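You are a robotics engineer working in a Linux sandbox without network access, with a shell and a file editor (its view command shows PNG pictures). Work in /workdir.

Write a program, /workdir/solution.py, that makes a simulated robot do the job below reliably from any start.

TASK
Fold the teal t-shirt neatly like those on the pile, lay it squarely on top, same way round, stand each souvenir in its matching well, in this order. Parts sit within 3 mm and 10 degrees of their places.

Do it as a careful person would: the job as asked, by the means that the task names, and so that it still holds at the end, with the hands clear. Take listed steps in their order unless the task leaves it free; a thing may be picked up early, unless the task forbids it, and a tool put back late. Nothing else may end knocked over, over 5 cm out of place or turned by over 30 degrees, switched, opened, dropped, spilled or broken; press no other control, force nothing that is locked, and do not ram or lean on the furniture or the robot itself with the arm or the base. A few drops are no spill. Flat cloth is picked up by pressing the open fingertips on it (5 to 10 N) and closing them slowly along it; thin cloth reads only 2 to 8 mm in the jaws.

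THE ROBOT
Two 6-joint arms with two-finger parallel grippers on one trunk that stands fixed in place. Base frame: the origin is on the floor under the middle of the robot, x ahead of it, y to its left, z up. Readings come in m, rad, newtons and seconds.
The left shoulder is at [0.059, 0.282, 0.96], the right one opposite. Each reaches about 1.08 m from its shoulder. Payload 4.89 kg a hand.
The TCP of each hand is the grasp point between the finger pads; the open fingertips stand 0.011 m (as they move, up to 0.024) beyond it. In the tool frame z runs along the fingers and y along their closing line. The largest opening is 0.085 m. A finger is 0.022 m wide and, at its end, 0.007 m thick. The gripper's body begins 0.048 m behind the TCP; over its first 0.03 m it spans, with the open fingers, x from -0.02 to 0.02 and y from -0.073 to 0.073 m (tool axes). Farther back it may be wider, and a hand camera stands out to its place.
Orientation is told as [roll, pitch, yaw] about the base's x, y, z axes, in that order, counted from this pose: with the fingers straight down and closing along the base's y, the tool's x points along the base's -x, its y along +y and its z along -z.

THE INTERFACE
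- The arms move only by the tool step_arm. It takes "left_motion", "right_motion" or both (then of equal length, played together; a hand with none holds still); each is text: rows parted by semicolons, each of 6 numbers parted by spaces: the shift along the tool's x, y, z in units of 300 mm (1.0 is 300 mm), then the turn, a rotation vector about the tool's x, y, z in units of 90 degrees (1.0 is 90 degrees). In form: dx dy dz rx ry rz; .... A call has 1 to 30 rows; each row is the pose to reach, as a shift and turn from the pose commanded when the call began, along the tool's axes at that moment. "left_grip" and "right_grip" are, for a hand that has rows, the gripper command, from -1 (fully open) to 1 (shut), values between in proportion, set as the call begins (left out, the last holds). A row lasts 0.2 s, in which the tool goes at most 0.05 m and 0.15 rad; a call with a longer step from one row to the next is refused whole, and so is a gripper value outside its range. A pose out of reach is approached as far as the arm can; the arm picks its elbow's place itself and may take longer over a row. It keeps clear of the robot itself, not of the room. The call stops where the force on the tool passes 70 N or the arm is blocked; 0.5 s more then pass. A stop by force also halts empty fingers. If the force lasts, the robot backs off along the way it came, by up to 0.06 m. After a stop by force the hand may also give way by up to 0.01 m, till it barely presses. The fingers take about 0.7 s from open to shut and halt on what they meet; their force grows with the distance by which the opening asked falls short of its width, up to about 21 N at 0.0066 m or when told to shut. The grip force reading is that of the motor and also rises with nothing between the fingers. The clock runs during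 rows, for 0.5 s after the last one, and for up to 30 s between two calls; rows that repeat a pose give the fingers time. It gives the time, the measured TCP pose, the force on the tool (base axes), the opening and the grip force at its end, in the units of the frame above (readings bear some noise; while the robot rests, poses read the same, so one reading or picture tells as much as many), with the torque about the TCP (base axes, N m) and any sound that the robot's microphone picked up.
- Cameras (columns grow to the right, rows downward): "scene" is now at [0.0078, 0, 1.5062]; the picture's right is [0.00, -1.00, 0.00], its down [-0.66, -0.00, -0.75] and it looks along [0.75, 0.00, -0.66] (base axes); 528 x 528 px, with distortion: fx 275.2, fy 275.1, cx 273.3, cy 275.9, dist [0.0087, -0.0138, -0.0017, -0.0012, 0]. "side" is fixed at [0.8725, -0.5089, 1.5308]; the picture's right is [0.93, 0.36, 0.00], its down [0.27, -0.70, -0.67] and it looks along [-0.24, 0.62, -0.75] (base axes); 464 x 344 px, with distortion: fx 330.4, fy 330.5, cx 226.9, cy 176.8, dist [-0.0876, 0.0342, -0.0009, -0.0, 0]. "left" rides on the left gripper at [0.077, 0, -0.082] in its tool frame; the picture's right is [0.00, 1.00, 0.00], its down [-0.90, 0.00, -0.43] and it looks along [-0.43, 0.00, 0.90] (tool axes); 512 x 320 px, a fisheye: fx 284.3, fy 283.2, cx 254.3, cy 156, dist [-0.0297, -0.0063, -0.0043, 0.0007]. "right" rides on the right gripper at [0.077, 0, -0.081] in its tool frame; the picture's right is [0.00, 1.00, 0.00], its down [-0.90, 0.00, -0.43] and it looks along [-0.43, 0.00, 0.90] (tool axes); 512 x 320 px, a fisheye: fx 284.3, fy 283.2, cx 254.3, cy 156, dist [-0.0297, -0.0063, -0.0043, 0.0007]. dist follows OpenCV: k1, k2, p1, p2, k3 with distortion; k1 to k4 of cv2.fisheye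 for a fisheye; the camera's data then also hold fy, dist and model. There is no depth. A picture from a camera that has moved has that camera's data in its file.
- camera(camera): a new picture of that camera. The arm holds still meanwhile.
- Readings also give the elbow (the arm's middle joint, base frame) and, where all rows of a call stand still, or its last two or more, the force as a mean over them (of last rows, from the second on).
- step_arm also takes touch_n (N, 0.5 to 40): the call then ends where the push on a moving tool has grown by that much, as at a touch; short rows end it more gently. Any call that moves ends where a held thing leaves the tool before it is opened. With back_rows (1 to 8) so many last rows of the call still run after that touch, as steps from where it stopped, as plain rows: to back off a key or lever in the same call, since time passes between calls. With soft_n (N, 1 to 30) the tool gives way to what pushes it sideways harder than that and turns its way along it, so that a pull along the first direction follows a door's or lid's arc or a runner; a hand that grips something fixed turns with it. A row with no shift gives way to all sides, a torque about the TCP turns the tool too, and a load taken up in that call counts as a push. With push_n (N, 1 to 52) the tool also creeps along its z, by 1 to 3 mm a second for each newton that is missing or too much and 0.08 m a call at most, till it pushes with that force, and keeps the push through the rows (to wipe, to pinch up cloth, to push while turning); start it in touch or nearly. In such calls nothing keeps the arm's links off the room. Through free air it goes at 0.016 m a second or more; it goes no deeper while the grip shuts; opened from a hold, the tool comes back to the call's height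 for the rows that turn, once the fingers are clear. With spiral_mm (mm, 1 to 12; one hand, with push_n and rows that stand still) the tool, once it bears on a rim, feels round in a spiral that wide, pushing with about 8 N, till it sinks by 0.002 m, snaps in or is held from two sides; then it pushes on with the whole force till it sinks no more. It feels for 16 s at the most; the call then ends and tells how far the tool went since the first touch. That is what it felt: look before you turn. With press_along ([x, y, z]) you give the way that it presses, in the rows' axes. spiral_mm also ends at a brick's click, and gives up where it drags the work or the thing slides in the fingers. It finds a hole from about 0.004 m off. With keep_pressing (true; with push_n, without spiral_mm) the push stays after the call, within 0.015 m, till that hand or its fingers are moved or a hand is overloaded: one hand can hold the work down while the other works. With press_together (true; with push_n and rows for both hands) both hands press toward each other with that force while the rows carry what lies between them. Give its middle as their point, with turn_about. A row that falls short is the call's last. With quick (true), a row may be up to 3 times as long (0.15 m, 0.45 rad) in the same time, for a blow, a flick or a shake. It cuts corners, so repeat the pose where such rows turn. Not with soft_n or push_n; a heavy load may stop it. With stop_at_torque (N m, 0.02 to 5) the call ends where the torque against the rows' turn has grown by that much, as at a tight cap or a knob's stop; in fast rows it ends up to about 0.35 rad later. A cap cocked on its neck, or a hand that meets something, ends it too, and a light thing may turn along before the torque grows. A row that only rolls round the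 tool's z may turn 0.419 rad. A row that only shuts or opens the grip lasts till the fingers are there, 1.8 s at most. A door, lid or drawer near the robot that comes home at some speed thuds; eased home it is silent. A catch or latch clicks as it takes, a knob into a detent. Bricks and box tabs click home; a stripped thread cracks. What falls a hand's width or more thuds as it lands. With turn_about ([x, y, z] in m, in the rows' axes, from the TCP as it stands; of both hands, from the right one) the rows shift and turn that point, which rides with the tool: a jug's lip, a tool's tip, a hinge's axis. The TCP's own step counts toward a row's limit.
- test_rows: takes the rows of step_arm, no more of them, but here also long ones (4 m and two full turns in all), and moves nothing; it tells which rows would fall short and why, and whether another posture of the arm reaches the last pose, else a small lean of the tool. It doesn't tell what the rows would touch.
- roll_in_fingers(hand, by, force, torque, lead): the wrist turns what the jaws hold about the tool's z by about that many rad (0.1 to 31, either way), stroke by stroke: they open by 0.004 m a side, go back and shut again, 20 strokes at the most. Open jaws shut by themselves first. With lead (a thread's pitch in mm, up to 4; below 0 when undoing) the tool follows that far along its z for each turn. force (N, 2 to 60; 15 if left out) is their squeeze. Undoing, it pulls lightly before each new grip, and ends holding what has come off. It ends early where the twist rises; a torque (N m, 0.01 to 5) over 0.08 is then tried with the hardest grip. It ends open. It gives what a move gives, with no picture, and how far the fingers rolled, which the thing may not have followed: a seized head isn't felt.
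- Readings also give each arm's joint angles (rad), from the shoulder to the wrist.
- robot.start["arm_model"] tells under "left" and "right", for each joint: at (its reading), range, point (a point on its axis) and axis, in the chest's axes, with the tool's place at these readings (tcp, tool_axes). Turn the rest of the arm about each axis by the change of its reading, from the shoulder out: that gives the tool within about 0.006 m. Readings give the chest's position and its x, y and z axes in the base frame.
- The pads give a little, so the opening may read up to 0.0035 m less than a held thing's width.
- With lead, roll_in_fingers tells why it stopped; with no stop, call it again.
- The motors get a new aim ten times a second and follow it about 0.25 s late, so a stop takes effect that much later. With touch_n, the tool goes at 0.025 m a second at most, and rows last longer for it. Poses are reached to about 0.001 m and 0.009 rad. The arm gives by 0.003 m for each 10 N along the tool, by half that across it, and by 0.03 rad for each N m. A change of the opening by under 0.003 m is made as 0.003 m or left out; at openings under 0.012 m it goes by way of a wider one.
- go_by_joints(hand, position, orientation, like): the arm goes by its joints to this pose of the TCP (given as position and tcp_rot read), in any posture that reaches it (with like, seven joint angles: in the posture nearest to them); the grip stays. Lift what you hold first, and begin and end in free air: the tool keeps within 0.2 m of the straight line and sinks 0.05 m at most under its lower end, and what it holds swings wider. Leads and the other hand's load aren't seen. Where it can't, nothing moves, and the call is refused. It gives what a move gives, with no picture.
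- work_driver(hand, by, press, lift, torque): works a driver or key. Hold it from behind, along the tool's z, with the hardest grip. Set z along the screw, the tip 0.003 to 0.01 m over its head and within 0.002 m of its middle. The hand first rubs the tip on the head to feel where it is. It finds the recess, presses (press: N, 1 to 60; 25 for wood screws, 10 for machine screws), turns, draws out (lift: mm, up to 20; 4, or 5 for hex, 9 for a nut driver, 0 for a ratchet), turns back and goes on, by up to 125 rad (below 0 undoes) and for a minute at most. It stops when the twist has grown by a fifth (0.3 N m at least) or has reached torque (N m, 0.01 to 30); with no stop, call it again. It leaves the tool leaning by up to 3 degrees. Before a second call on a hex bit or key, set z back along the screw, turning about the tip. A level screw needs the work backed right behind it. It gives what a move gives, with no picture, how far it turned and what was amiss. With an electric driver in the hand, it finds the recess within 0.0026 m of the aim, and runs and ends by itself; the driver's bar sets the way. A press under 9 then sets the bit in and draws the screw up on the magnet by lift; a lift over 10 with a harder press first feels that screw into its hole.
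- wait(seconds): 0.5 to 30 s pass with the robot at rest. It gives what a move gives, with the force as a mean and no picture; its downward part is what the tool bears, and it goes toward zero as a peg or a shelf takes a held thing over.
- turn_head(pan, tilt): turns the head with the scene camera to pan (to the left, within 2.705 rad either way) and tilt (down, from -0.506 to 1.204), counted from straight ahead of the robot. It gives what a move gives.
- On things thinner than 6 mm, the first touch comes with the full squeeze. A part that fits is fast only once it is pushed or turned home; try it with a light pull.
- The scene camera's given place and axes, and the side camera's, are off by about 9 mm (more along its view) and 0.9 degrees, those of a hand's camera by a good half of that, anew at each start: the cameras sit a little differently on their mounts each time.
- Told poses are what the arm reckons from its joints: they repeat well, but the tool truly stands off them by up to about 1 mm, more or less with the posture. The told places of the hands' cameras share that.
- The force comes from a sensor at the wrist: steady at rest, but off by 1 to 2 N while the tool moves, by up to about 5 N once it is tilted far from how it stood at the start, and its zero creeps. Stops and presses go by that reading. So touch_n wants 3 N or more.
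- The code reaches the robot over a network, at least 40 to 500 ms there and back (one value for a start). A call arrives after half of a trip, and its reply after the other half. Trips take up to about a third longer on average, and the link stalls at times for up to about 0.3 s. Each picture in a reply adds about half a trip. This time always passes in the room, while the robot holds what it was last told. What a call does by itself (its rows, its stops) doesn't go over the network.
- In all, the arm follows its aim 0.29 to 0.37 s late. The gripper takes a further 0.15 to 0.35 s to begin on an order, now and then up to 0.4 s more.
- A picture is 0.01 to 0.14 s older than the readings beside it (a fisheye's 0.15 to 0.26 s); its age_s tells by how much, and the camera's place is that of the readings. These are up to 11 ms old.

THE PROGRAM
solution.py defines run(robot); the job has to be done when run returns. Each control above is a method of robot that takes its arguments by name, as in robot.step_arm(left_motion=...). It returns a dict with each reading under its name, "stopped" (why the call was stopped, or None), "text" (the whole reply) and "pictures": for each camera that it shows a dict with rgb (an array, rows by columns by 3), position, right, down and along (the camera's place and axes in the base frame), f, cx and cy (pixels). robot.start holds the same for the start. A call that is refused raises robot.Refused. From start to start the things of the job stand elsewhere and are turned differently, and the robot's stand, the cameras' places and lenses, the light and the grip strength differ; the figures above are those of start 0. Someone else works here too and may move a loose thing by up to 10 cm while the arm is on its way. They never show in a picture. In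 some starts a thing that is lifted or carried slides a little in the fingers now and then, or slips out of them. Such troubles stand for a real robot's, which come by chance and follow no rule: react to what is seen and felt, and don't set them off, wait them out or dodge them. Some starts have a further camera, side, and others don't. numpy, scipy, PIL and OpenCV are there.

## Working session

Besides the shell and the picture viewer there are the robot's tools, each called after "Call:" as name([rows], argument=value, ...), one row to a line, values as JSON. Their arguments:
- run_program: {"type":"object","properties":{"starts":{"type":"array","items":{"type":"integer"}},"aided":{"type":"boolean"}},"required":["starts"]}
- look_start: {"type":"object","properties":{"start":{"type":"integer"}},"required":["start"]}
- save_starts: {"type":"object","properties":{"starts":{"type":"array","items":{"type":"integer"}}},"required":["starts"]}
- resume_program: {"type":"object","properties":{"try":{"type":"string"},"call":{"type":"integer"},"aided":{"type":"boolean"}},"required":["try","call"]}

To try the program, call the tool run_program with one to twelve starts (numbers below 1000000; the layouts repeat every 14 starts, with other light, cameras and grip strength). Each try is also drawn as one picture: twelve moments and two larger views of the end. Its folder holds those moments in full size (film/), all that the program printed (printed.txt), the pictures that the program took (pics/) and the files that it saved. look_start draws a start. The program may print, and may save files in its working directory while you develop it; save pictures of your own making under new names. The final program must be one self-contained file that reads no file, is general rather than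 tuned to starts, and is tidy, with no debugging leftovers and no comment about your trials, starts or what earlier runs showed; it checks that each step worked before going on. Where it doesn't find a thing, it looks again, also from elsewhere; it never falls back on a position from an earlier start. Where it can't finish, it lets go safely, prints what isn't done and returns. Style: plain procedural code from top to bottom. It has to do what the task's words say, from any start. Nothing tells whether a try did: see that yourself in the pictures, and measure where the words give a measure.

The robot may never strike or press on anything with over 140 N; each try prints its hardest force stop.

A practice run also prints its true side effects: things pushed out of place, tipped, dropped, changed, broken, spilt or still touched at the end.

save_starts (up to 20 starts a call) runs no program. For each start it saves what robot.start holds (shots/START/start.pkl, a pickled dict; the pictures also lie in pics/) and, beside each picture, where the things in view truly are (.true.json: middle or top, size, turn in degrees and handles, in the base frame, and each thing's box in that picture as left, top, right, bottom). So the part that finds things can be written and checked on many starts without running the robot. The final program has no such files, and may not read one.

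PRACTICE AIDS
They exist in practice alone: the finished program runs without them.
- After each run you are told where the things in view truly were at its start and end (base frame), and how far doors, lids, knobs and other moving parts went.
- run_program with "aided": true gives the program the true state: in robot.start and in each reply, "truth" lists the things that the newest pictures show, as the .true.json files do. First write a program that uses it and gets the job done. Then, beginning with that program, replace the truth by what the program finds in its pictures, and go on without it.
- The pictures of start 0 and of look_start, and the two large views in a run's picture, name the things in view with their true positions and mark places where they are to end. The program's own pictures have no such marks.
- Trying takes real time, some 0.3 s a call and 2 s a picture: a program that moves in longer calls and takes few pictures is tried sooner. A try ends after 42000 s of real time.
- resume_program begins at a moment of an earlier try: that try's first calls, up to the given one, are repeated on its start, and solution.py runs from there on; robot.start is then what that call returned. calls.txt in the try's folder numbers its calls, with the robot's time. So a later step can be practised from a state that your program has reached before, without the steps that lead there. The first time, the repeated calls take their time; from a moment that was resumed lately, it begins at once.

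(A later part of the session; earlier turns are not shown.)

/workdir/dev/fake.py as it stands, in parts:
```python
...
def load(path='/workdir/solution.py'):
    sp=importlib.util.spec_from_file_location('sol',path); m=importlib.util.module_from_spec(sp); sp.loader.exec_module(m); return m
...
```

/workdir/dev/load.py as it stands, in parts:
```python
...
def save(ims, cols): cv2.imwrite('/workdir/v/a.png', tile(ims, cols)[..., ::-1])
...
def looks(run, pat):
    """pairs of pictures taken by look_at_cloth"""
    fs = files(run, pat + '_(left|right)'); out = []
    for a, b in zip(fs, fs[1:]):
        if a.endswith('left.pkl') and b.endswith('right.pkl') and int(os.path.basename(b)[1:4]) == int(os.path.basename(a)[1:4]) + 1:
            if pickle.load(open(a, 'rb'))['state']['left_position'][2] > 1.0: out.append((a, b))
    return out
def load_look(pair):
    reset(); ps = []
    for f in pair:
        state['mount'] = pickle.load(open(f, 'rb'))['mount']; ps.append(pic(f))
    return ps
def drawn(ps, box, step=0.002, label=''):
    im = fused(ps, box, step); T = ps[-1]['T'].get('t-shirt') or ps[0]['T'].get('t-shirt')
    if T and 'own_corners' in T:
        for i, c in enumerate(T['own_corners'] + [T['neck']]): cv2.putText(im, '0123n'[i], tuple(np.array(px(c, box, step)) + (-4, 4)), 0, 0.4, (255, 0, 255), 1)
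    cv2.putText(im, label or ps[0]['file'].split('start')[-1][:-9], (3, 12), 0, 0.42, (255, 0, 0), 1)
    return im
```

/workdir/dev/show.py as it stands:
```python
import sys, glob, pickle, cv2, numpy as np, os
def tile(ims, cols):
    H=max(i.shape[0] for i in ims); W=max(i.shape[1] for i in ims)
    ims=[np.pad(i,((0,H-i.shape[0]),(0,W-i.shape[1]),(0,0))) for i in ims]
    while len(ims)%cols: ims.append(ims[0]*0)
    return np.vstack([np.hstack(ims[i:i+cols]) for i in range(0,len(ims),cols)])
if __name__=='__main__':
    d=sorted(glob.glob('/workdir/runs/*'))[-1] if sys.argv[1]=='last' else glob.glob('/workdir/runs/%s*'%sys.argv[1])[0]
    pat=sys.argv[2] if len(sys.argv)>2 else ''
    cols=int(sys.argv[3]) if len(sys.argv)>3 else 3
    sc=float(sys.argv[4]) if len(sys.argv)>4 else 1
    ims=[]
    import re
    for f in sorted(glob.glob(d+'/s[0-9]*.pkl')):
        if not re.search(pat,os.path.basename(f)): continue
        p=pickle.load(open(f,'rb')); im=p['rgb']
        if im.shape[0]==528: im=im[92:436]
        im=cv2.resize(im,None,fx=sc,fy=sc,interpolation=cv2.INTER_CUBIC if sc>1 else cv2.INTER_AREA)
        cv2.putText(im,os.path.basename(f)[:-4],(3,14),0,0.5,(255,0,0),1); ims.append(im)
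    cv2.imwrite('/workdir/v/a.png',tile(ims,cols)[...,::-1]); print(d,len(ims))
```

```bash
cd /workdir; cat src/g_fold.py src/h_job.py src/e_pile.py
```

```text
# ---------------------------------------------------------------- folding

# From the neck to the hem, and to the cross fold, which leaves the hem's half a little shorter so that it stays hidden.
SHIRT_LENGTH, FOLD_LINE = 0.48, 0.247
# Beyond this x a forearm comes too near the table while it turns a side in.
FARTHEST_PINCH = 1.03


def swing(start, end, rise):
    """Points that carry a flap from one place to another: up in a quarter circle, across and gently down."""
    way, rise = unit(level(end - start, 0)), min(rise, dist(start, end) / 2)
    climb = [start + (way * (1 - np.cos(angle)) + UP * np.sin(angle)) * rise for angle in np.radians([30, 60, 90])]
    return climb + [level(end - way * rise, start[2] + rise), end]


def lay_face_down(width):
    """Draw the shirt by its hem over the table's edge, so that it lies on its face, the collar toward the robot."""
    near = state['near']
    end = min(near + SHIRT_LENGTH - 0.033, 1.057)
    haul([both(near - 0.08, height, width, 0.5, 0.6) for height in (0.53, 0.36)], settle=2)
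    way = (near + 0.11, 0.3, 0.6), (end - 0.16, 0.14, 0.45), (end - 0.045, 0.03, 0.3), (end, 0.013, 0.3)
    haul([both(x, height, width, 0.5, tilt) for x, height, tilt in way], 0.2)
    release(HANDS, 0.03)


def find_neck(points, along, last=None):
    """The middle between the neck's two peaks, near its `last` place. `along` leads from there to the hem."""
    left = np.cross(UP, along)
    up, aside = points @ along, points @ left
    places = np.arange(aside.min(), aside.max(), 0.002)
    edge = np.array([up[np.abs(aside - place) < 0.002].min(initial=2.0) for place in places])
    middles = places[edge < up.min() + 0.03] if last is None else last @ left + np.arange(-0.014, 0.015, 0.002)
    offsets, fits = np.arange(-0.072, 0.073, 0.002), []
    for middle, half, slope in product(middles, (0.046, 0.051, 0.056), np.arange(-0.2, 0.21, 0.04)):
        neckline = np.interp(np.abs(offsets) - half, (-0.05, -0.02, 0, 0.013, 0.03), (0.008, 0.006, 0, 0.013, 0.022))
        rest = np.interp(middle + offsets, places, edge, 2.0, 2.0) - neckline - slope * offsets
        fits.append((np.minimum(np.abs(rest - np.median(rest)), 0.008).mean(), middle, np.median(rest)))
    _, middle, end = min(fits)
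    return along * end + left * middle


def shirt_axis(points):
    """The direction from the neck to the hem of the shirt that lies spread out."""
    far = np.percentile(points[:, 0], 99)
    rows = [points[np.abs(points[:, 0] - far + back) < 0.004] for back in np.arange(0.05, 0.23, 0.02)]
    middles = [vec(row[:, 0].mean(), (row[:, 1].min() + row[:, 1].max()) / 2, 0) for row in rows if len(row)]
    return unit(vec(1, np.polyfit(*np.array(middles + [find_neck(points, AHEAD)] * 3).T[:2], 1)[0], 0))


def turn_in(spots, ends, outwards, gap):
    """Pinch one side of the shirt at spots (hand -> place) and swing it inward to the given ends."""
    side = np.sign(outwards[1])
    poses = {hand: pinch_pose(hand, spot, heading(-side * 0.55), gap, 0.4) if SIDE[hand] == side
             else pinch_pose(hand, spot, heading(side * 0.7), gap, 0.56) for hand, spot in spots.items()}
    if len(spots) == 1:
        make_way(*spots)
    # The hand from the other side comes in low, under its partner's forearm.
    hover({hand: (p + (UP * 0.035 - outwards * 0.18) * (SIDE[hand] != side), axes)
           for hand, (p, axes) in poses.items()}, gap)
    move({hand: (p + UP * 0.04, axes) for hand, (p, axes) in poses.items()}, settle=2)
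    missed = pinch(poses)
    if not missed:
        steps = [{} for _ in range(5)]
        for hand, spot in spots.items():
            way = swing(level(spot, TABLE + 0.004), level(ends[hand], TABLE + 0.016), 0.06)
            for step, tip, share in zip(steps, way, (0.4, 0.8, 1, 1, 1)):
                lean = spin(np.cross(UP, outwards) * 0.25 * share * (SIDE[hand] == side))
                step[hand] = tipped(hand, tip, lean @ poses[hand][1])
        haul(steps, 0.15)
    release(spots, 0.03)
    for hand in spots:
        if SIDE[hand] != side:
            move({hand: (vec(0.74, MIDDLE - side * 0.15, 0.9), aim(hand)[1])}, 0.35)
    return not missed


def fold_side(points, neck, along, hand, bite, gap):
    """Turn one side of the shirt in: that side's hand takes the hem's corner, the other one the sleeve."""
    outwards = np.cross(UP, along) * SIDE[hand]
    up, out = (points - neck) @ along, (points - neck) @ outwards
    tip, inward = corner(points[up < 0.27], outwards)
    spots = {OTHER[hand]: tip + inward * (bite + 0.006)}
    if out[up > 0.33].max() > 0.125:
        hem = up[out > out[up > up.max() - 0.08].max() - 0.04].max()
        height = min(hem - 0.035, (FARTHEST_PINCH - neck[0]) / along[0])
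        spots[hand] = neck + along * height + outwards * (out[np.abs(up - height) < 0.01].max() - bite)
    # The second side makes up for what the first one is too wide or too narrow at the shoulder.
    first = -out[up < 0.16].min()
    shoulder, ends = 0.114 - np.clip(first - 0.1025, -0.008, 0.008) * (first < 0.135), {}
    for holder, spot in spots.items():
        far = (spot - neck) @ outwards
        line, pull = (0.103 - bite, 0) if holder == hand else (shoulder + 0.15 * max(far - 0.2, 0) - bite / 2, 0.015)
        ends[holder] = spot - outwards * 2 * (far - line) - along * pull
    log('side', hand, {h: np.round([(s - neck) @ along, (s - neck) @ outwards, (ends[h] - neck) @ outwards], 3).tolist() for h, s in spots.items()})  #D
    return turn_in(spots, ends, outwards, gap)


def lies_spread(points):
    """Whether the shirt lies at its full size, with neither shoulder tucked under."""
    along = shirt_axis(points)
    up, aside = (points - find_neck(points, along)).dot(np.c_[along, np.cross(UP, along)]).T
    shoulders = aside[up < 0.1]
    log('spread?', up.max(), len(points) * 4e-6, shoulders.min(), shoulders.max())  #D
    return up.max() > 0.42 and len(points) * 0.002 ** 2 > 0.135 and min(-shoulders.min(), shoulders.max()) > 0.16


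def fold_sides(points):
    """Turn the sides in till the shirt is a strip. Returns the places that it covers, its neck and its axis."""
    along, neck, bite, gap = shirt_axis(points), None, 0.003, 0.03
    for turns in range(5):
        neck = find_neck(points, along, neck)
        up, aside = (points - neck) @ along, (points - neck) @ np.cross(UP, along)  #D
        log('frame', neck, along, 'length', up.max(), 'widths', [[int(1000 * f(aside[np.abs(up - u) < 0.005], initial=0)) for f in (np.min, np.max)] for u in (0.06, 0.14, 0.22, 0.3, 0.37)])  #D
        aside = (points - neck) @ np.cross(UP, along)
        if np.abs(aside).max() < 0.135 or turns == 4:
            break
        if not fold_side(points, neck, along, max(HANDS, key=lambda hand: (aside * SIDE[hand]).max()), bite, gap):
            bite, gap = bite + 0.004, gap + 0.006
        points, _ = find_shirt(z=TABLE + 0.008)
    return points, neck, along


def fold_half(points, neck, along):
    """Bring the strip's hem over to the collar."""
    left = np.cross(UP, along)
    up, aside = (points - neck) @ along, (points - neck) @ left
    height = min(np.percentile(up, 99.5) - 0.028, (1.015 - neck[0]) / along[0])
    row = aside[np.abs(up - height) < 0.01]
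    spots = {hand: neck + along * height + left * SIDE[hand] * ((row * SIDE[hand]).max() - 0.02) for hand in HANDS}
    yaws = {hand: -SIDE[hand] * np.interp(spot[0], (0.97, 1.015), (1.25, 0.9)) for hand, spot in spots.items()}
    poses = {hand: pinch_pose(hand, spot, heading(yaws[hand]), 0.042, 0.4) for hand, spot in spots.items()}
    log('half', neck, along, 'length', up.max(), height, row.min(), row.max(), [pose[1][:, 2].round(2).tolist() for pose in poses.values()])  #D
    pinch_at(poses, 0.042)
    shift = -along * 2 * (height - FOLD_LINE) - left * (row.max() + row.min()) / 2
    ways = {hand: swing(level(spot, TABLE + 0.008), level(spot + shift, TABLE + 0.03), 0.14)
            for hand, spot in spots.items()}
    haul([{hand: tipped(hand, ways[hand][k], poses[hand][1]) for hand in HANDS} for k in range(5)], 0.16)
    release(HANDS, 0.03)


def packet_fold(points):
    """The middle of the packet's fold, which is its far edge, the yaw square to it, and the packet's width there."""
    ys = np.median(points[:, 1]) + np.linspace(-0.07, 0.07, 15)
    edge = np.array([(y, points[np.abs(points[:, 1] - y) < 0.003, 0].max()) for y in ys])
    ahead = heading(-np.arctan(np.polyfit(*edge.T, 1)[0]))
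    far, left = np.mean(edge @ ahead[1::-1]), np.cross(UP, ahead)
    right_end, left_end = np.percentile((points @ left)[points @ ahead > far - 0.04], (0.5, 99.5))
    return ahead * far + left * (left_end + right_end) / 2, bearing(ahead), left_end - right_end


def is_neat(points):
    """Whether the packet is square and of the size of those on the pile."""
    _, yaw, at_fold = packet_fold(points)
    length, width, _ = np.ptp(points @ spin(UP * yaw), axis=0)
    filled = len(points) * 0.002 ** 2 / (length * width)
    log('neat?', at_fold, length, width, filled)  #D
    return at_fold > 0.16 and 0.18 < width < 0.245 and 0.19 < length < 0.26 and filled > 0.81


def holding_fold(middle, yaw, tilt, half, gap=0.0):
    """Poses of both hands at the ends of the packet's fold."""
    turn = spin(UP * yaw) @ spin(-LEFT * tilt)
    return {hand: tips_at(middle + heading(yaw + np.pi / 2) * side * half, turn @ down(-side * np.pi / 2, 0.3), gap)
            for hand, side in SIDE.items()}


def over_pile(pile, half, *way):
    """Steps of both hands with the fold, given as distance ahead of the pile's middle, height over it and tilt."""
    return [holding_fold(placed(vec(ahead, 0.001, height), pile, PILE_TOP), pile[2], tilt, half)
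            for ahead, height, tilt in way]


# The fold's way while the hanging packet is laid down, its collar end first.
LAYING = ((0.0, 0.26, 0.7), (0.135, 0.26, 1.1), (0.135, 0.21, 1.1), (0.03, 0.125, 0.95), (-0.062, 0.035, 0.85),
          (-0.092, 0.015, 0.85))


def ready_for_packet(pile):
    """Whether the pile at (x, y, yaw) lies on the table, clear of the packet and within reach of both hands."""
    corners = placed(block(0.225, 0.206, 0), pile, 0)
    return (corners[:, 0].min() > state['near'] - 0.03 and corners[:, 1].max() < state['border']
            and all(reachable(hand, *step[hand], 0.809) for step in over_pile(pile, 0.085, *LAYING) for hand in HANDS))


def fetch_pile():
    """Push the pile to where both hands reach it."""
    state.setdefault('home', look_at_pile())
    for _ in range(5):
        here = state['pile']
        if ready_for_packet(here):
            return
        goals = [vec(x, state['border'] - gap - 0.1125 * np.sin(yaw) - 0.103 * np.cos(yaw), yaw)
                 for x, gap, yaw in product(np.arange(0.7, 0.87, 0.02), (0.022, 0.04), np.arange(0.0, 0.6, 0.1))]
        slacks = vec(0.012, -0.01, 0), vec(-0.025, 0.008, 0.13)
        goals = [goal for goal in goals if all(ready_for_packet(goal + slack) for slack in slacks)]
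        if not goals:
            break
        shove_pile(sorted(goals, key=lambda goal: abs(wrap(bearing(goal - here) - (goal[2] + here[2] + np.pi) / 2))
                          + 0.08 * abs(goal[2] - here[2]) / dist(goal, here))[:12])
    raise Setback('cannot bring the pile within reach')


def lay_on_pile(points):
    """Take the packet by the ends of its fold and lay it on the pile, collar side up."""
    fold, yaw, width = packet_fold(points)
    log('packet', fold, yaw, width, 'neck', spin(-UP * yaw) @ (find_neck(points, heading(yaw)) - fold))  #D
    half, back = min(width / 2 - 0.02, 0.1), -heading(yaw)
    poses = holding_fold(level(fold + back * 0.006, TABLE + 0.004), yaw, 0, half, 0.055)
    pinch_at(poses, 0.055)
    haul([holding_fold(level(fold + back * way, TABLE + height), yaw, 0, half)
          for way, height in ((0.02, 0.08), (0.08, 0.2), (0.1, 0.28))], 0.15)
    pile = state['pile'] - heading(state['pile'][2]) * np.clip(np.ptp(points @ back) - 0.206, -0.01, 0.04) / 2
    steps = over_pile(pile, half, *LAYING)
    haul(steps[:2], 0.15, settle=5)
    state['top'] = PILE_TOP + 0.025
    haul(steps[2:], 0.12)
    grip({hand: 0.03 for hand in HANDS}, 2)
    steps = over_pile(pile, half, (-0.132, 0.025, 0.85)) + over_pile(pile, half + 0.05, (-0.152, 0.1, 0.6))
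    move({hand: [step[hand] for step in steps] for hand in HANDS}, 0.12)


def lies_squarely(picture, pile):
    """Whether nothing hangs out over the pile at (x, y, yaw), and the print shows in its place on top."""
    box, z, axes = square_round(pile, 0.22), PILE_TOP + 0.015, spin(UP * pile[2])[:2, :2]
    beyond = np.abs((cloth_points([picture], box, z)[:, :2] - pile[:2]) @ axes).max(axis=0) - np.array(FOLDED) / 2
    red, places = top_view(picture, picture['rgb'][..., 0], box, 0.002, z)
    places = (places[..., :2] - pile[:2]) @ axes
    red *= (np.abs(places) < (0.1, 0.07)).all(axis=-1)
    for emblem in blobs(morph(red > 0.55 * np.percentile(red, 99.5), cv2.MORPH_OPEN, 5), 250)[:1]:
        along, across = (places[emblem].min(axis=0) + places[emblem].max(axis=0)) / 2
        log('square?', beyond, along, across, emblem.sum())  #D
        return beyond.max() < 0.015 and emblem.sum() < 1500 and -0.07 < along < -0.01 and abs(across) < 0.02
    return False


# ---------------------------------------------------------------- the job

def get_ready():
    """Measure the hand cameras, the table and all that is on it."""
    move({hand: (vec(0.66, 0.3 * SIDE[hand], 1.08), down(0, 0.5)) for hand in HANDS}, 0.35, 1.3,
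         {hand: WIDE for hand in HANDS}, settle=2)
    first = {hand: photo(hand) for hand in HANDS}
    state['mount'] = {hand: mount_error(first[hand], opening(hand))[0] for hand in HANDS}
    state['left'] = table_reach(remounted(first['left'], state['mount']['left']), (0.8, 1.0, 0.1, 0.85), LEFT)
    points, pictures = find_shirt(y=-0.1)
    state['near'] = -table_reach(pictures[0], (0.45, 0.8, -0.2, 0.2), -AHEAD)
    state['heap'] = np.unique(np.round(points[:, :2] / 0.016), axis=0) * 0.016
    log('table', state['near'], state['left'])  #D
    survey([*SOUVENIRS, 'stand'])
    state['stand_home'] = state['stand']


def clear_table():
    """Make room for the shirt: the souvenirs and the stand go to the left."""
    goal = vec(0.93, max(0.355, state['stand'][1]), state['stand'][2])
    clear_lane(goal, 0.29)
    slide_stand(goal, 0.02)
    state['heap'] = []


def fold_and_pile(last_try):
    """Open the shirt out, fold it and lay it on the pile. On the last try it goes there even if it is not neat."""
    tag('rope')  #D
    width = take_hem(spread_out())
    tag('laydown')  #D
    lay_face_down(width)
    tag('sides')  #D
    points, _ = find_shirt()
    if not lies_spread(points) and not last_try:
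        raise Setback('the shirt does not lie flat')
    strip = fold_sides(points)
    tag('half')  #D
    fold_half(*strip)
    points, _ = find_shirt(x=0.72, z=TABLE + 0.012)
    neat = is_neat(points)
    if neat or last_try:
        state['border'] = points[:, 1].min() - 0.01
        tag('fetch')  #D
        fetch_pile()
        tag('lay')  #D
        lay_on_pile(points)
        tag('result')  #D
        views('result')  #D
        if not lies_squarely(view_of_pile(state['pile']), state['pile']):
            raise Setback('the shirt does not lie squarely on the pile')
    if not neat:
        raise Setback('the shirt is not folded neatly')


def trouble_with(step, *arguments):
    """Do a step. Returns why it failed, or None."""
    try:
        step(*arguments)
    except (Setback, state['robot'].Refused) as trouble:
        log('TROUBLE', traceback.format_exc()); print(DEV['tag'], trouble); views('trouble')  #D
        return str(trouble)
    except (ValueError, IndexError):
        log('TROUBLE', traceback.format_exc()); print(DEV['tag'], 'value error'); views('trouble')  #D
        return 'what the cameras show cannot be measured'
    return None


def do_shirt():
    """Fold the shirt onto the pile, starting over after a setback as long as it is not on the pile."""
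    clear_table()
    for last_try in (False, False, True):
        trouble = trouble_with(fold_and_pile, last_try)
        if not trouble:
            return
        put_down()
        if state['top'] > PILE_TOP:
            break
        if 'home' in state:
            return_pile()
    raise Setback(trouble)


def run(robot):
    """Do the job, and print what could not be done."""
    state.update(robot=robot, reading=robot.start, mount={}, table_colour={}, seated=[], hemmed_in=set(), heap=[],
                 top=PILE_TOP)
    state['aim'] = {hand: measured(hand) for hand in HANDS}
    tag('ready')  #D
    trouble = trouble_with(get_ready)
    if trouble:
        print('Not done: the shirt and the souvenirs;', trouble)
        return
    tag('clear')  #D
    troubles = {'the shirt': trouble_with(do_shirt)}
    if 'home' in state:
        tag('return')  #D
        troubles['the pile'] = trouble_with(return_pile)
    tag('stand')  #D
    troubles['the stand'] = trouble_with(slide_stand, state['stand_home'], 0.006)
    for name in 2 * list(SOUVENIRS):
        if name not in state['seated']:
            tag('seat-' + name)  #D
            troubles['the ' + name] = trouble_with(seat, name)
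    travel({hand: rest_pose(hand) for hand in HANDS}, 0.9, {hand: WIDE for hand in HANDS})
    for what, trouble in troubles.items():
        if trouble:
            print('Not done:', what + ';', trouble)


# ---------------------------------------------------------------- the pile

# A folded shirt from its fold to its collar and across. The pile's yaw is the way that the collars point.
FOLDED, PILE_TOP = (0.244, 0.215), TABLE + 0.041
FOLDED_OUTLINE = ((0.108, 0), (0.108, 0.087), (0.083, 0.102), (0, 0.103), (-0.102, 0.092), (-0.112, 0))


def find_pile(picture):
    """The pile's (x, y, yaw) or None, and whether all of it is in view. The print shows on top, toward the fold."""
    cloth, top = teal(picture), state['top']
    if top == PILE_TOP:
        cloth[cloth] = on_level(picture, pixels_of(cloth), TABLE + 0.015)[:, 1] < state['border']
    shape = [(x, side * y, z) for x, y in FOLDED_OUTLINE for side in (-1, 1) for z in (0.02, top - TABLE - 0.01)]
    along, across = np.mgrid[-0.08:0.08:0.003, -0.07:0.07:0.003]
    face = np.stack([along, across, 0 * along], -1)
    for patch in blobs(morph(cloth, cv2.MORPH_OPEN, 5), 2500)[:3]:
        misfit, where = fit_silhouette(picture, patch, shape, TABLE, np.arange(8) * np.pi / 4)
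        printed = 1 - sample(cloth, project(picture, placed(face, where, top - 0.01)))
        log('pile fit', misfit, vec(*where), printed.mean(), at_border(patch))  #D
        if 'home' in state and misfit < (0.0055 if top == PILE_TOP else 0.02):
            yaw = state['pile'][2] + wrap(where[2] - state['pile'][2], np.pi / 2)
        elif misfit < 0.0055 and printed.mean() > 0.05:
            quarters = np.round(bearing([(printed * along).sum(), (printed * across).sum()]) / (np.pi / 2))
            yaw = wrap(where[2] + (quarters + 2) * np.pi / 2)
        else:
            continue
        return vec(*fit_silhouette(picture, patch, shape, TABLE, [yaw])[1]), not at_border(patch)
    return None, False


def view_of_pile(place):
    """A picture from the right hand, high above a place."""
    view = looking_at('right', level(place, state['top']), 0.4, aside=0.38)
    travel({'left': rest_pose('left'), 'right': view}, 0.95, {'right': WIDE}, settle=2)
    return photo('right')


def look_at_pile():
    """Measure the pile from above its last known place, or else look for it along the table."""
    for place in (state.get('pile', (0.82, -0.6)), (0.75, -0.7), (0.8, -0.35), (0.9, -0.6)):
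        for _ in range(3):
            where, whole = find_pile(view_of_pile(place))
            if where is None:
                break
            state['pile'] = where
            compare('pile')  #D
            if whole and dist(where, place) < 0.07:
                return where
            place = where
    raise Setback('cannot find the pile')


def plan_shove(goal, face):
    """A push on one side of the pile along an arc toward the goal: the pile's way, the tool's and the opening; or None.

    Two fingertips bear on the lowest shirt, off the middle by as much as the arc's slant and turn ask for.
    For more reach they come closer together and the tool leans over sideways.
    """
    here, half = state['pile'], FOLDED[face % 2] / 2 - 0.011
    turn, facing = wrap(goal[2] - here[2]), here[2] + face * np.pi / 2
    off = wrap(bearing(goal - here) - facing - turn / 2)
    slant = np.clip(off, -0.45, 0.45)
    length = max(dist(here, goal) * np.cos(off - slant) / np.sinc(turn / 2 / np.pi), 0.2 * abs(turn), 0.005)
    aside = -half * np.tan(slant) - 0.0077 * turn / length
    legs = [(heading(facing + slant + turn * (k + 0.5) / 6) * length + UP * turn) / 6 for k in range(6)]
    way = np.cumsum([here] + legs, axis=0)
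    stances = (WIDE, 0), (0.06, 0.07), (0.04, 0.13), (0.025, 0.22), (0.014, 0.35)
    for (gap, roll), side, lean, flip in product(stances, (1, -1), (0.35, 0.25, 0.15), (0, np.pi)):
        poses, offset = [], np.clip(aside, gap / 2 - 0.098, 0.098 - gap / 2)
        for k, back in [(0, 0.03)] + [(k, 0) for k in range(7)]:
            ahead = heading(facing + turn * k / 6)
            tip = (level(way[k], TABLE + 0.0025 + 0.011 * np.sin(lean) + roll * (gap / 2 + 0.007))
                   - ahead * (half + back + 0.011) + np.cross(UP, ahead) * offset)
            axes = spin(ahead * roll * side) @ down(bearing(ahead) + flip, lean * np.cos(flip))
            poses.append(tips_at(tip, axes, gap))
        if (all(reachable('right', *pose, 0.808) for pose in poses)
                and np.ptp([posture('right', *pose)[3] for pose in poses]) < 3):
            return way, poses, gap
    return None


def shove_pile(goals):
    """Push the pile toward the easiest of these (x, y, yaw) and measure it again."""
    here, plans = state['pile'], []
    for (rank, goal), face in product(enumerate(goals), range(4)):
        plan = plan_shove(goal, face) if (goal - here) @ heading(goal[2] + face * np.pi / 2) > -0.01 else None
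        if plan and dist(plan[0][-1], goal) < 0.75 * dist(here, goal) + 0.2 * abs(wrap(goal[2] - here[2])):
            plans.append((dist(plan[0][-1], goal) - 0.2 * plan[2] + 0.0005 * rank, len(plans), plan))
    if not plans:
        raise Setback('cannot reach the pile')
    make_way('right')
    way, poses, gap = min(plans)[2]
    steps = 6 if gap > 0.05 else sum(dist(here, place) < 0.09 for place in way[:-1])
    log('shove', here, 'end', way[-1], 'gap', gap, 'steps', steps)  #D
    p, axes = poses[0]
    travel({'right': tipped('right', p + axes[:, 2] * tip_depth(0) + UP * 0.09, axes)}, 0.87, {'right': gap})
    if move({'right': poses[0]}, 0.05, touch_n=10) and move({'right': poses[1:steps + 2]}, 0.1, 0.4):
        state['pile'] = way[steps]
    log('shoved', force('right'))  #D
    move({'right': (aim('right')[0] + unit(poses[steps][0] - poses[steps + 1][0]) * 0.02, aim('right')[1])})
    move({'right': tipped('right', tips('right') + UP * 0.09, aim('right')[1])})
    look_at_pile()
    log('shove error', state['pile'] - way[steps], [(t['centre'], t['yaw']) for t in DEV['last'] if 'folded' in t['name']])  #D


def return_pile():
    """Push the pile back to where it was."""
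    look_at_pile()
    for _ in range(7):
        if dist(state['pile'], state['home']) < 0.02 and abs(wrap(state['pile'][2] - state['home'][2])) < 0.17:
            return
        shove_pile([state['home']])
    raise Setback('the pile is not back in its place')
```

View /workdir/v/a.png

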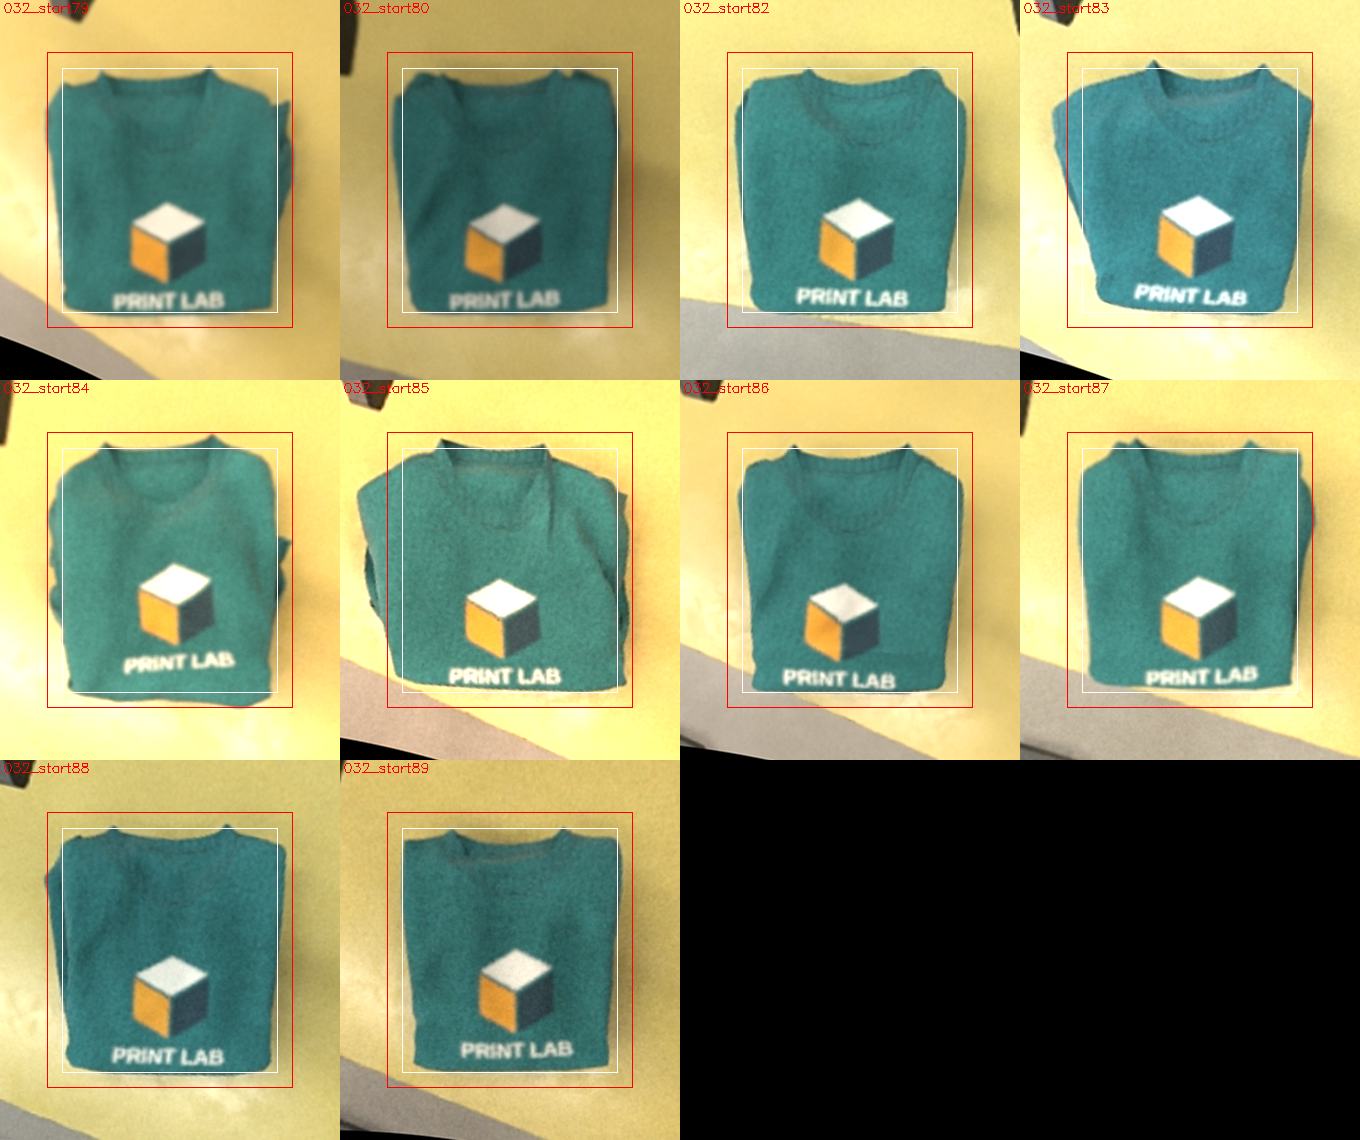

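```bash
cd /workdir; cat dev/judge_end.py; cat dev/t57.py; cat dev/t55.py; python3 dev/judge_end.py '032_*'
```

```text
"""judge_end.py RUNS: top views of the pile after it has been pushed back"""
exec(open('/workdir/dev/load.py').read())
ims=[]
for r in sys.argv[1].split(','):
  for d in sorted(glob.glob('/workdir/runs/'+r),key=lambda d:(d.split('_start')[0],int(d.split('start')[-1]))):
    run=os.path.basename(d); fs=files(run,'return_right')
    if not fs: continue
    pts=cloth_points(load_look(looks(run,'half')[-1]),z=TABLE+0.012)
    state.update(top=PILE_TOP,border=pts[:,1].min()-0.01); state.pop('home',None)
    home=None
    for f in files(run,'fetch_right'):
        w,whole=find_pile(load_look([f])[0])
        if w is not None and whole: home=w; break
    p=load_look([fs[-1]])[0]; state.update(top=PILE_TOP+0.025,home=home,pile=home); w,_=find_pile(p); step=0.001
    q=(cloth_points([p],square_round(w,0.22),PILE_TOP+0.015)-level(w,0))@spin(UP*w[2])
    print(run,'home',home.round(3),'end',w.round(3),'size %.3f x %.3f'%(np.ptp(q[:,0]),np.ptp(q[:,1])))
    a,b=np.mgrid[0.19:-0.19:-step,0.17:-0.17:-step]
    uv=project(p,placed(np.stack([a,b,0*a],-1),w,0.794)).astype(np.float32)
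    im=np.clip(cv2.remap(p['rgb'],uv[...,0],uv[...,1],cv2.INTER_CUBIC)*1.25,0,255).astype(np.uint8)
    P=lambda x,y:(int((0.17-y)/step),int((0.19-x)/step))
    cv2.rectangle(im,P(0.122,0.1075),P(-0.122,-0.1075),(255,255,255),1); cv2.rectangle(im,P(0.137,0.1225),P(-0.137,-0.1225),(255,0,0),1)
    cv2.putText(im,run,(3,12),0,0.45,(255,0,0),1); ims.append(im)
save(ims,4)
"""t57.py RUN PATTERN [FIRST LAST]: small pictures with the tool's place and the call number"""
exec(open('/workdir/dev/load.py').read())
run=sys.argv[1]; ims=[]
nums=[int(os.path.basename(f)[:3]) for f in sorted(glob.glob('/workdir/runs/%s/pics/*.json'%run)) if int(os.path.basename(f)[:3])>0 and not f.endswith('true.json')]
a,b=(int(sys.argv[3]),int(sys.argv[4])) if len(sys.argv)>3 else (0,999)
for f in files(run,sys.argv[2]):
    k=int(os.path.basename(f)[1:4])
    if not a<=k<=b: continue
    p=pickle.load(open(f,'rb')); cam=f[:-4].split('_')[-1]; im=cv2.resize(p['rgb'],None,fx=0.6,fy=0.6,interpolation=cv2.INTER_AREA)
    cv2.putText(im,'s%d c%d %s %s'%(k,nums[k-1],cam[0],np.round(p['state'][cam+'_position'],2)),(3,12),0,0.42,(0,0,255),1); ims.append(im)
save(ims,5)
"""t55.py RUN FIRST LAST NAMES: what find_souvenir makes of pictures"""
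exec(open('/workdir/dev/load.py').read())
run,a,b=sys.argv[1],int(sys.argv[2]),int(sys.argv[3]); names=sys.argv[4].split(',')
ims=[]; fs=[f for f in files(run,'.') if a<=int(os.path.basename(f)[1:4])<=b]
load_look([fs[0]]); keep={}
for f in fs:
    p=load_look([f])[0]; state.update(keep); s=os.path.basename(f)[:-4]+' '+str(p['state'][p['cam']+'_position'].__class__(np.round(p['state'][p['cam']+'_position'],3).tolist()))
    im=p['rgb'].copy()
    for n in names:
        r=find_souvenir(p,n)
        if r: 
            s+=' | %s %s up %.2f fl %.3f mis %.2f'%(n,r['where'].round(3),r['rest'][2,2],r['floor'],1000*r['misfit']); keep[n]=r
            o,ax=frame_of(n,r); h=cv2.convexHull(project(p,o+np.array(SOUVENIRS[n]['shape'])@ax.T).astype(np.int32)); cv2.polylines(im,[h],True,(0,0,255),1)
        else: s+=' | %s -'%n
    print(s); cv2.putText(im,os.path.basename(f)[:-4],(3,12),0,0.45,(255,0,0),1); ims.append(im)
save(ims,3)
032_start79 home [ 0.851 -0.491  0.55 ] end [ 0.846 -0.489  0.555] size 0.238 x 0.230
032_start80 home [ 0.872 -0.622  0.209] end [ 0.869 -0.624  0.194] size 0.240 x 0.220
032_start82 home [ 0.77  -0.624  0.199] end [ 0.768 -0.625  0.193] size 0.242 x 0.227
032_start83 home [ 0.858 -0.606 -0.401] end [ 0.848 -0.618 -0.504] size 0.246 x 0.236
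032_start84 home [ 0.887 -0.506 -0.582] end [ 0.878 -0.508 -0.605] size 0.264 x 0.225
032_start85 home [ 0.828 -0.613 -0.242] end [ 0.825 -0.621 -0.388] size 0.237 x 0.238
032_start86 home [ 0.846 -0.62   0.44 ] end [ 0.84  -0.624  0.409] size 0.242 x 0.222
032_start87 home [ 0.781 -0.617  0.149] end [ 0.773 -0.623  0.086] size 0.241 x 0.230
032_start88 home [ 0.857 -0.573  0.118] end [ 0.853 -0.574  0.061] size 0.247 x 0.232
032_start89 home [ 0.863 -0.638  0.296] end [ 0.86  -0.642  0.253] size 0.238 x 0.216
```

View /workdir/v/a.png

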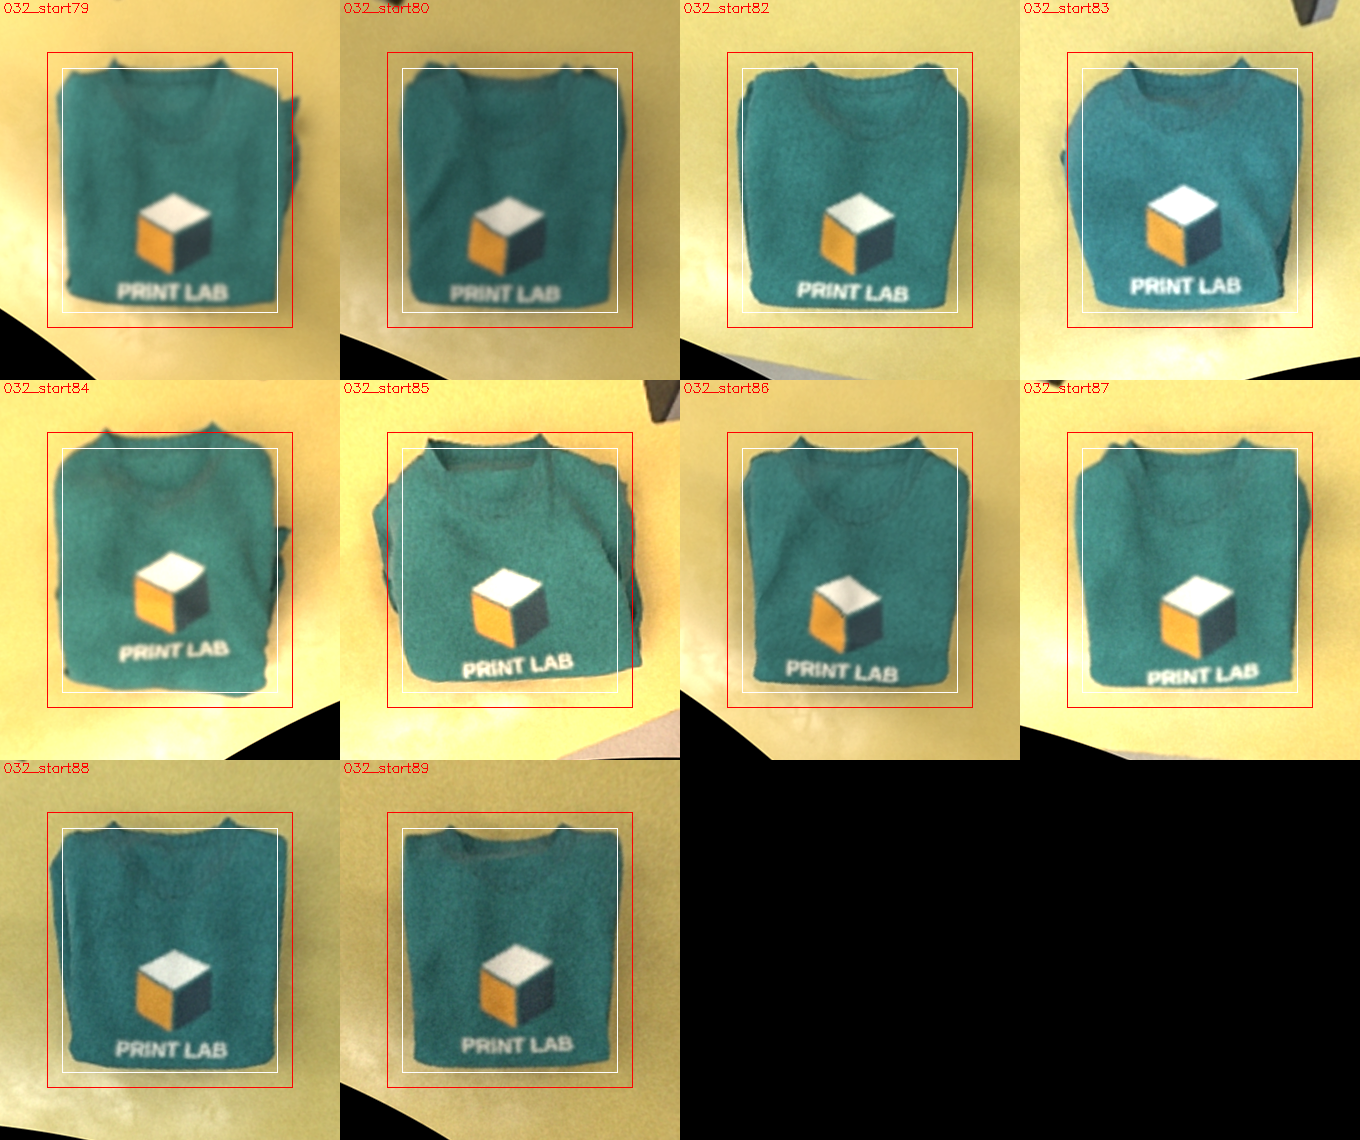

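```bash
cd /workdir; cat > dev/t62.py <<'E'
"""t62.py RUNS: the folding stages side by side"""
exec(open('/workdir/dev/load.py').read())
ims=[]; box=(0.52,1.12,-0.32,0.28)
for run in sys.argv[1].split(','):
    ls=looks(run,'sides')[-3:]+looks(run,'half')[-1:]
    for pair in ls: ims.append(drawn(load_look(pair),box,0.0016))
save(ims,4)
E
python3 dev/t62.py 032_start79,032_start83,032_start84,032_start85
```

```text
(no output)
```

View /workdir/v/a.png

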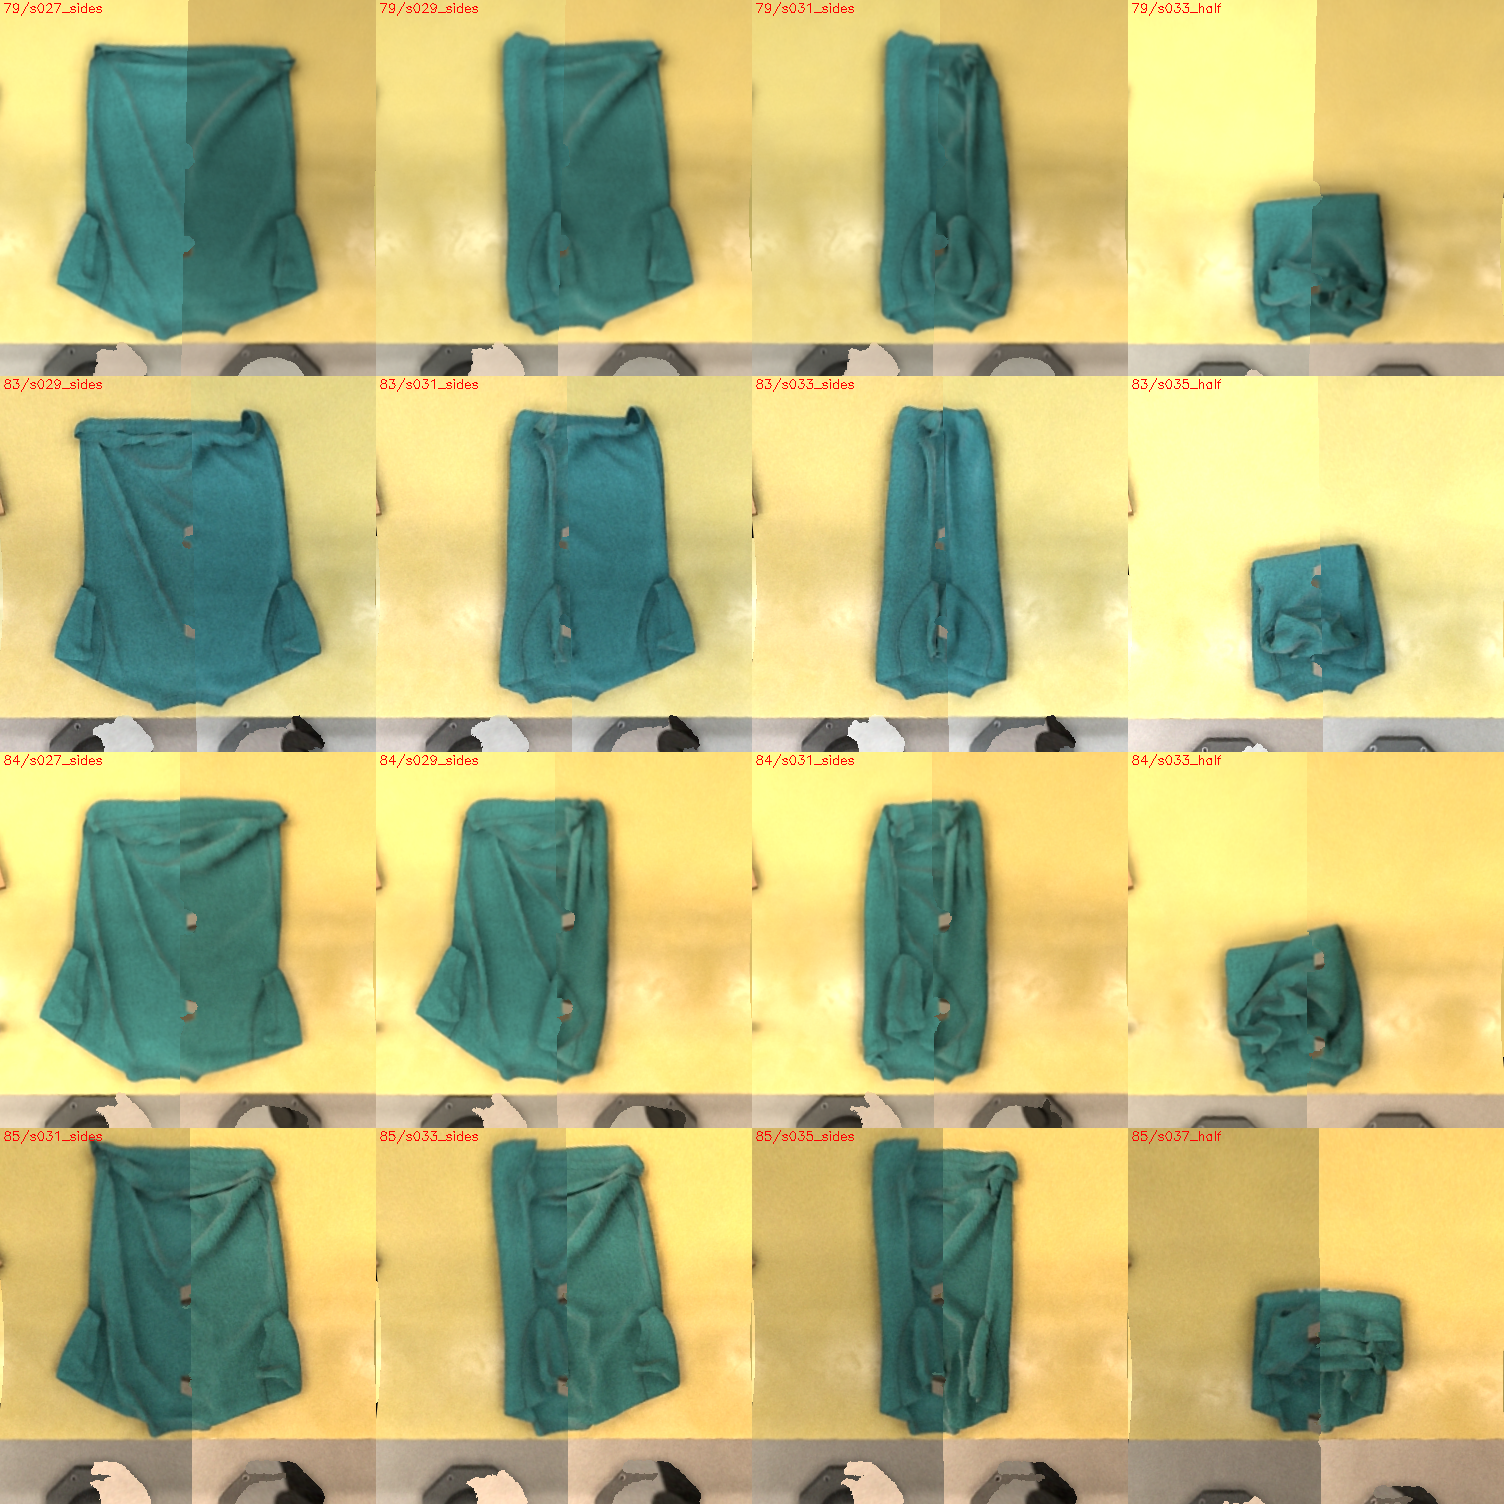

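```bash
cd /workdir; python3 dev/t62.py 032_start80,032_start82,032_start86,032_start88
```

```text
(no output)
```

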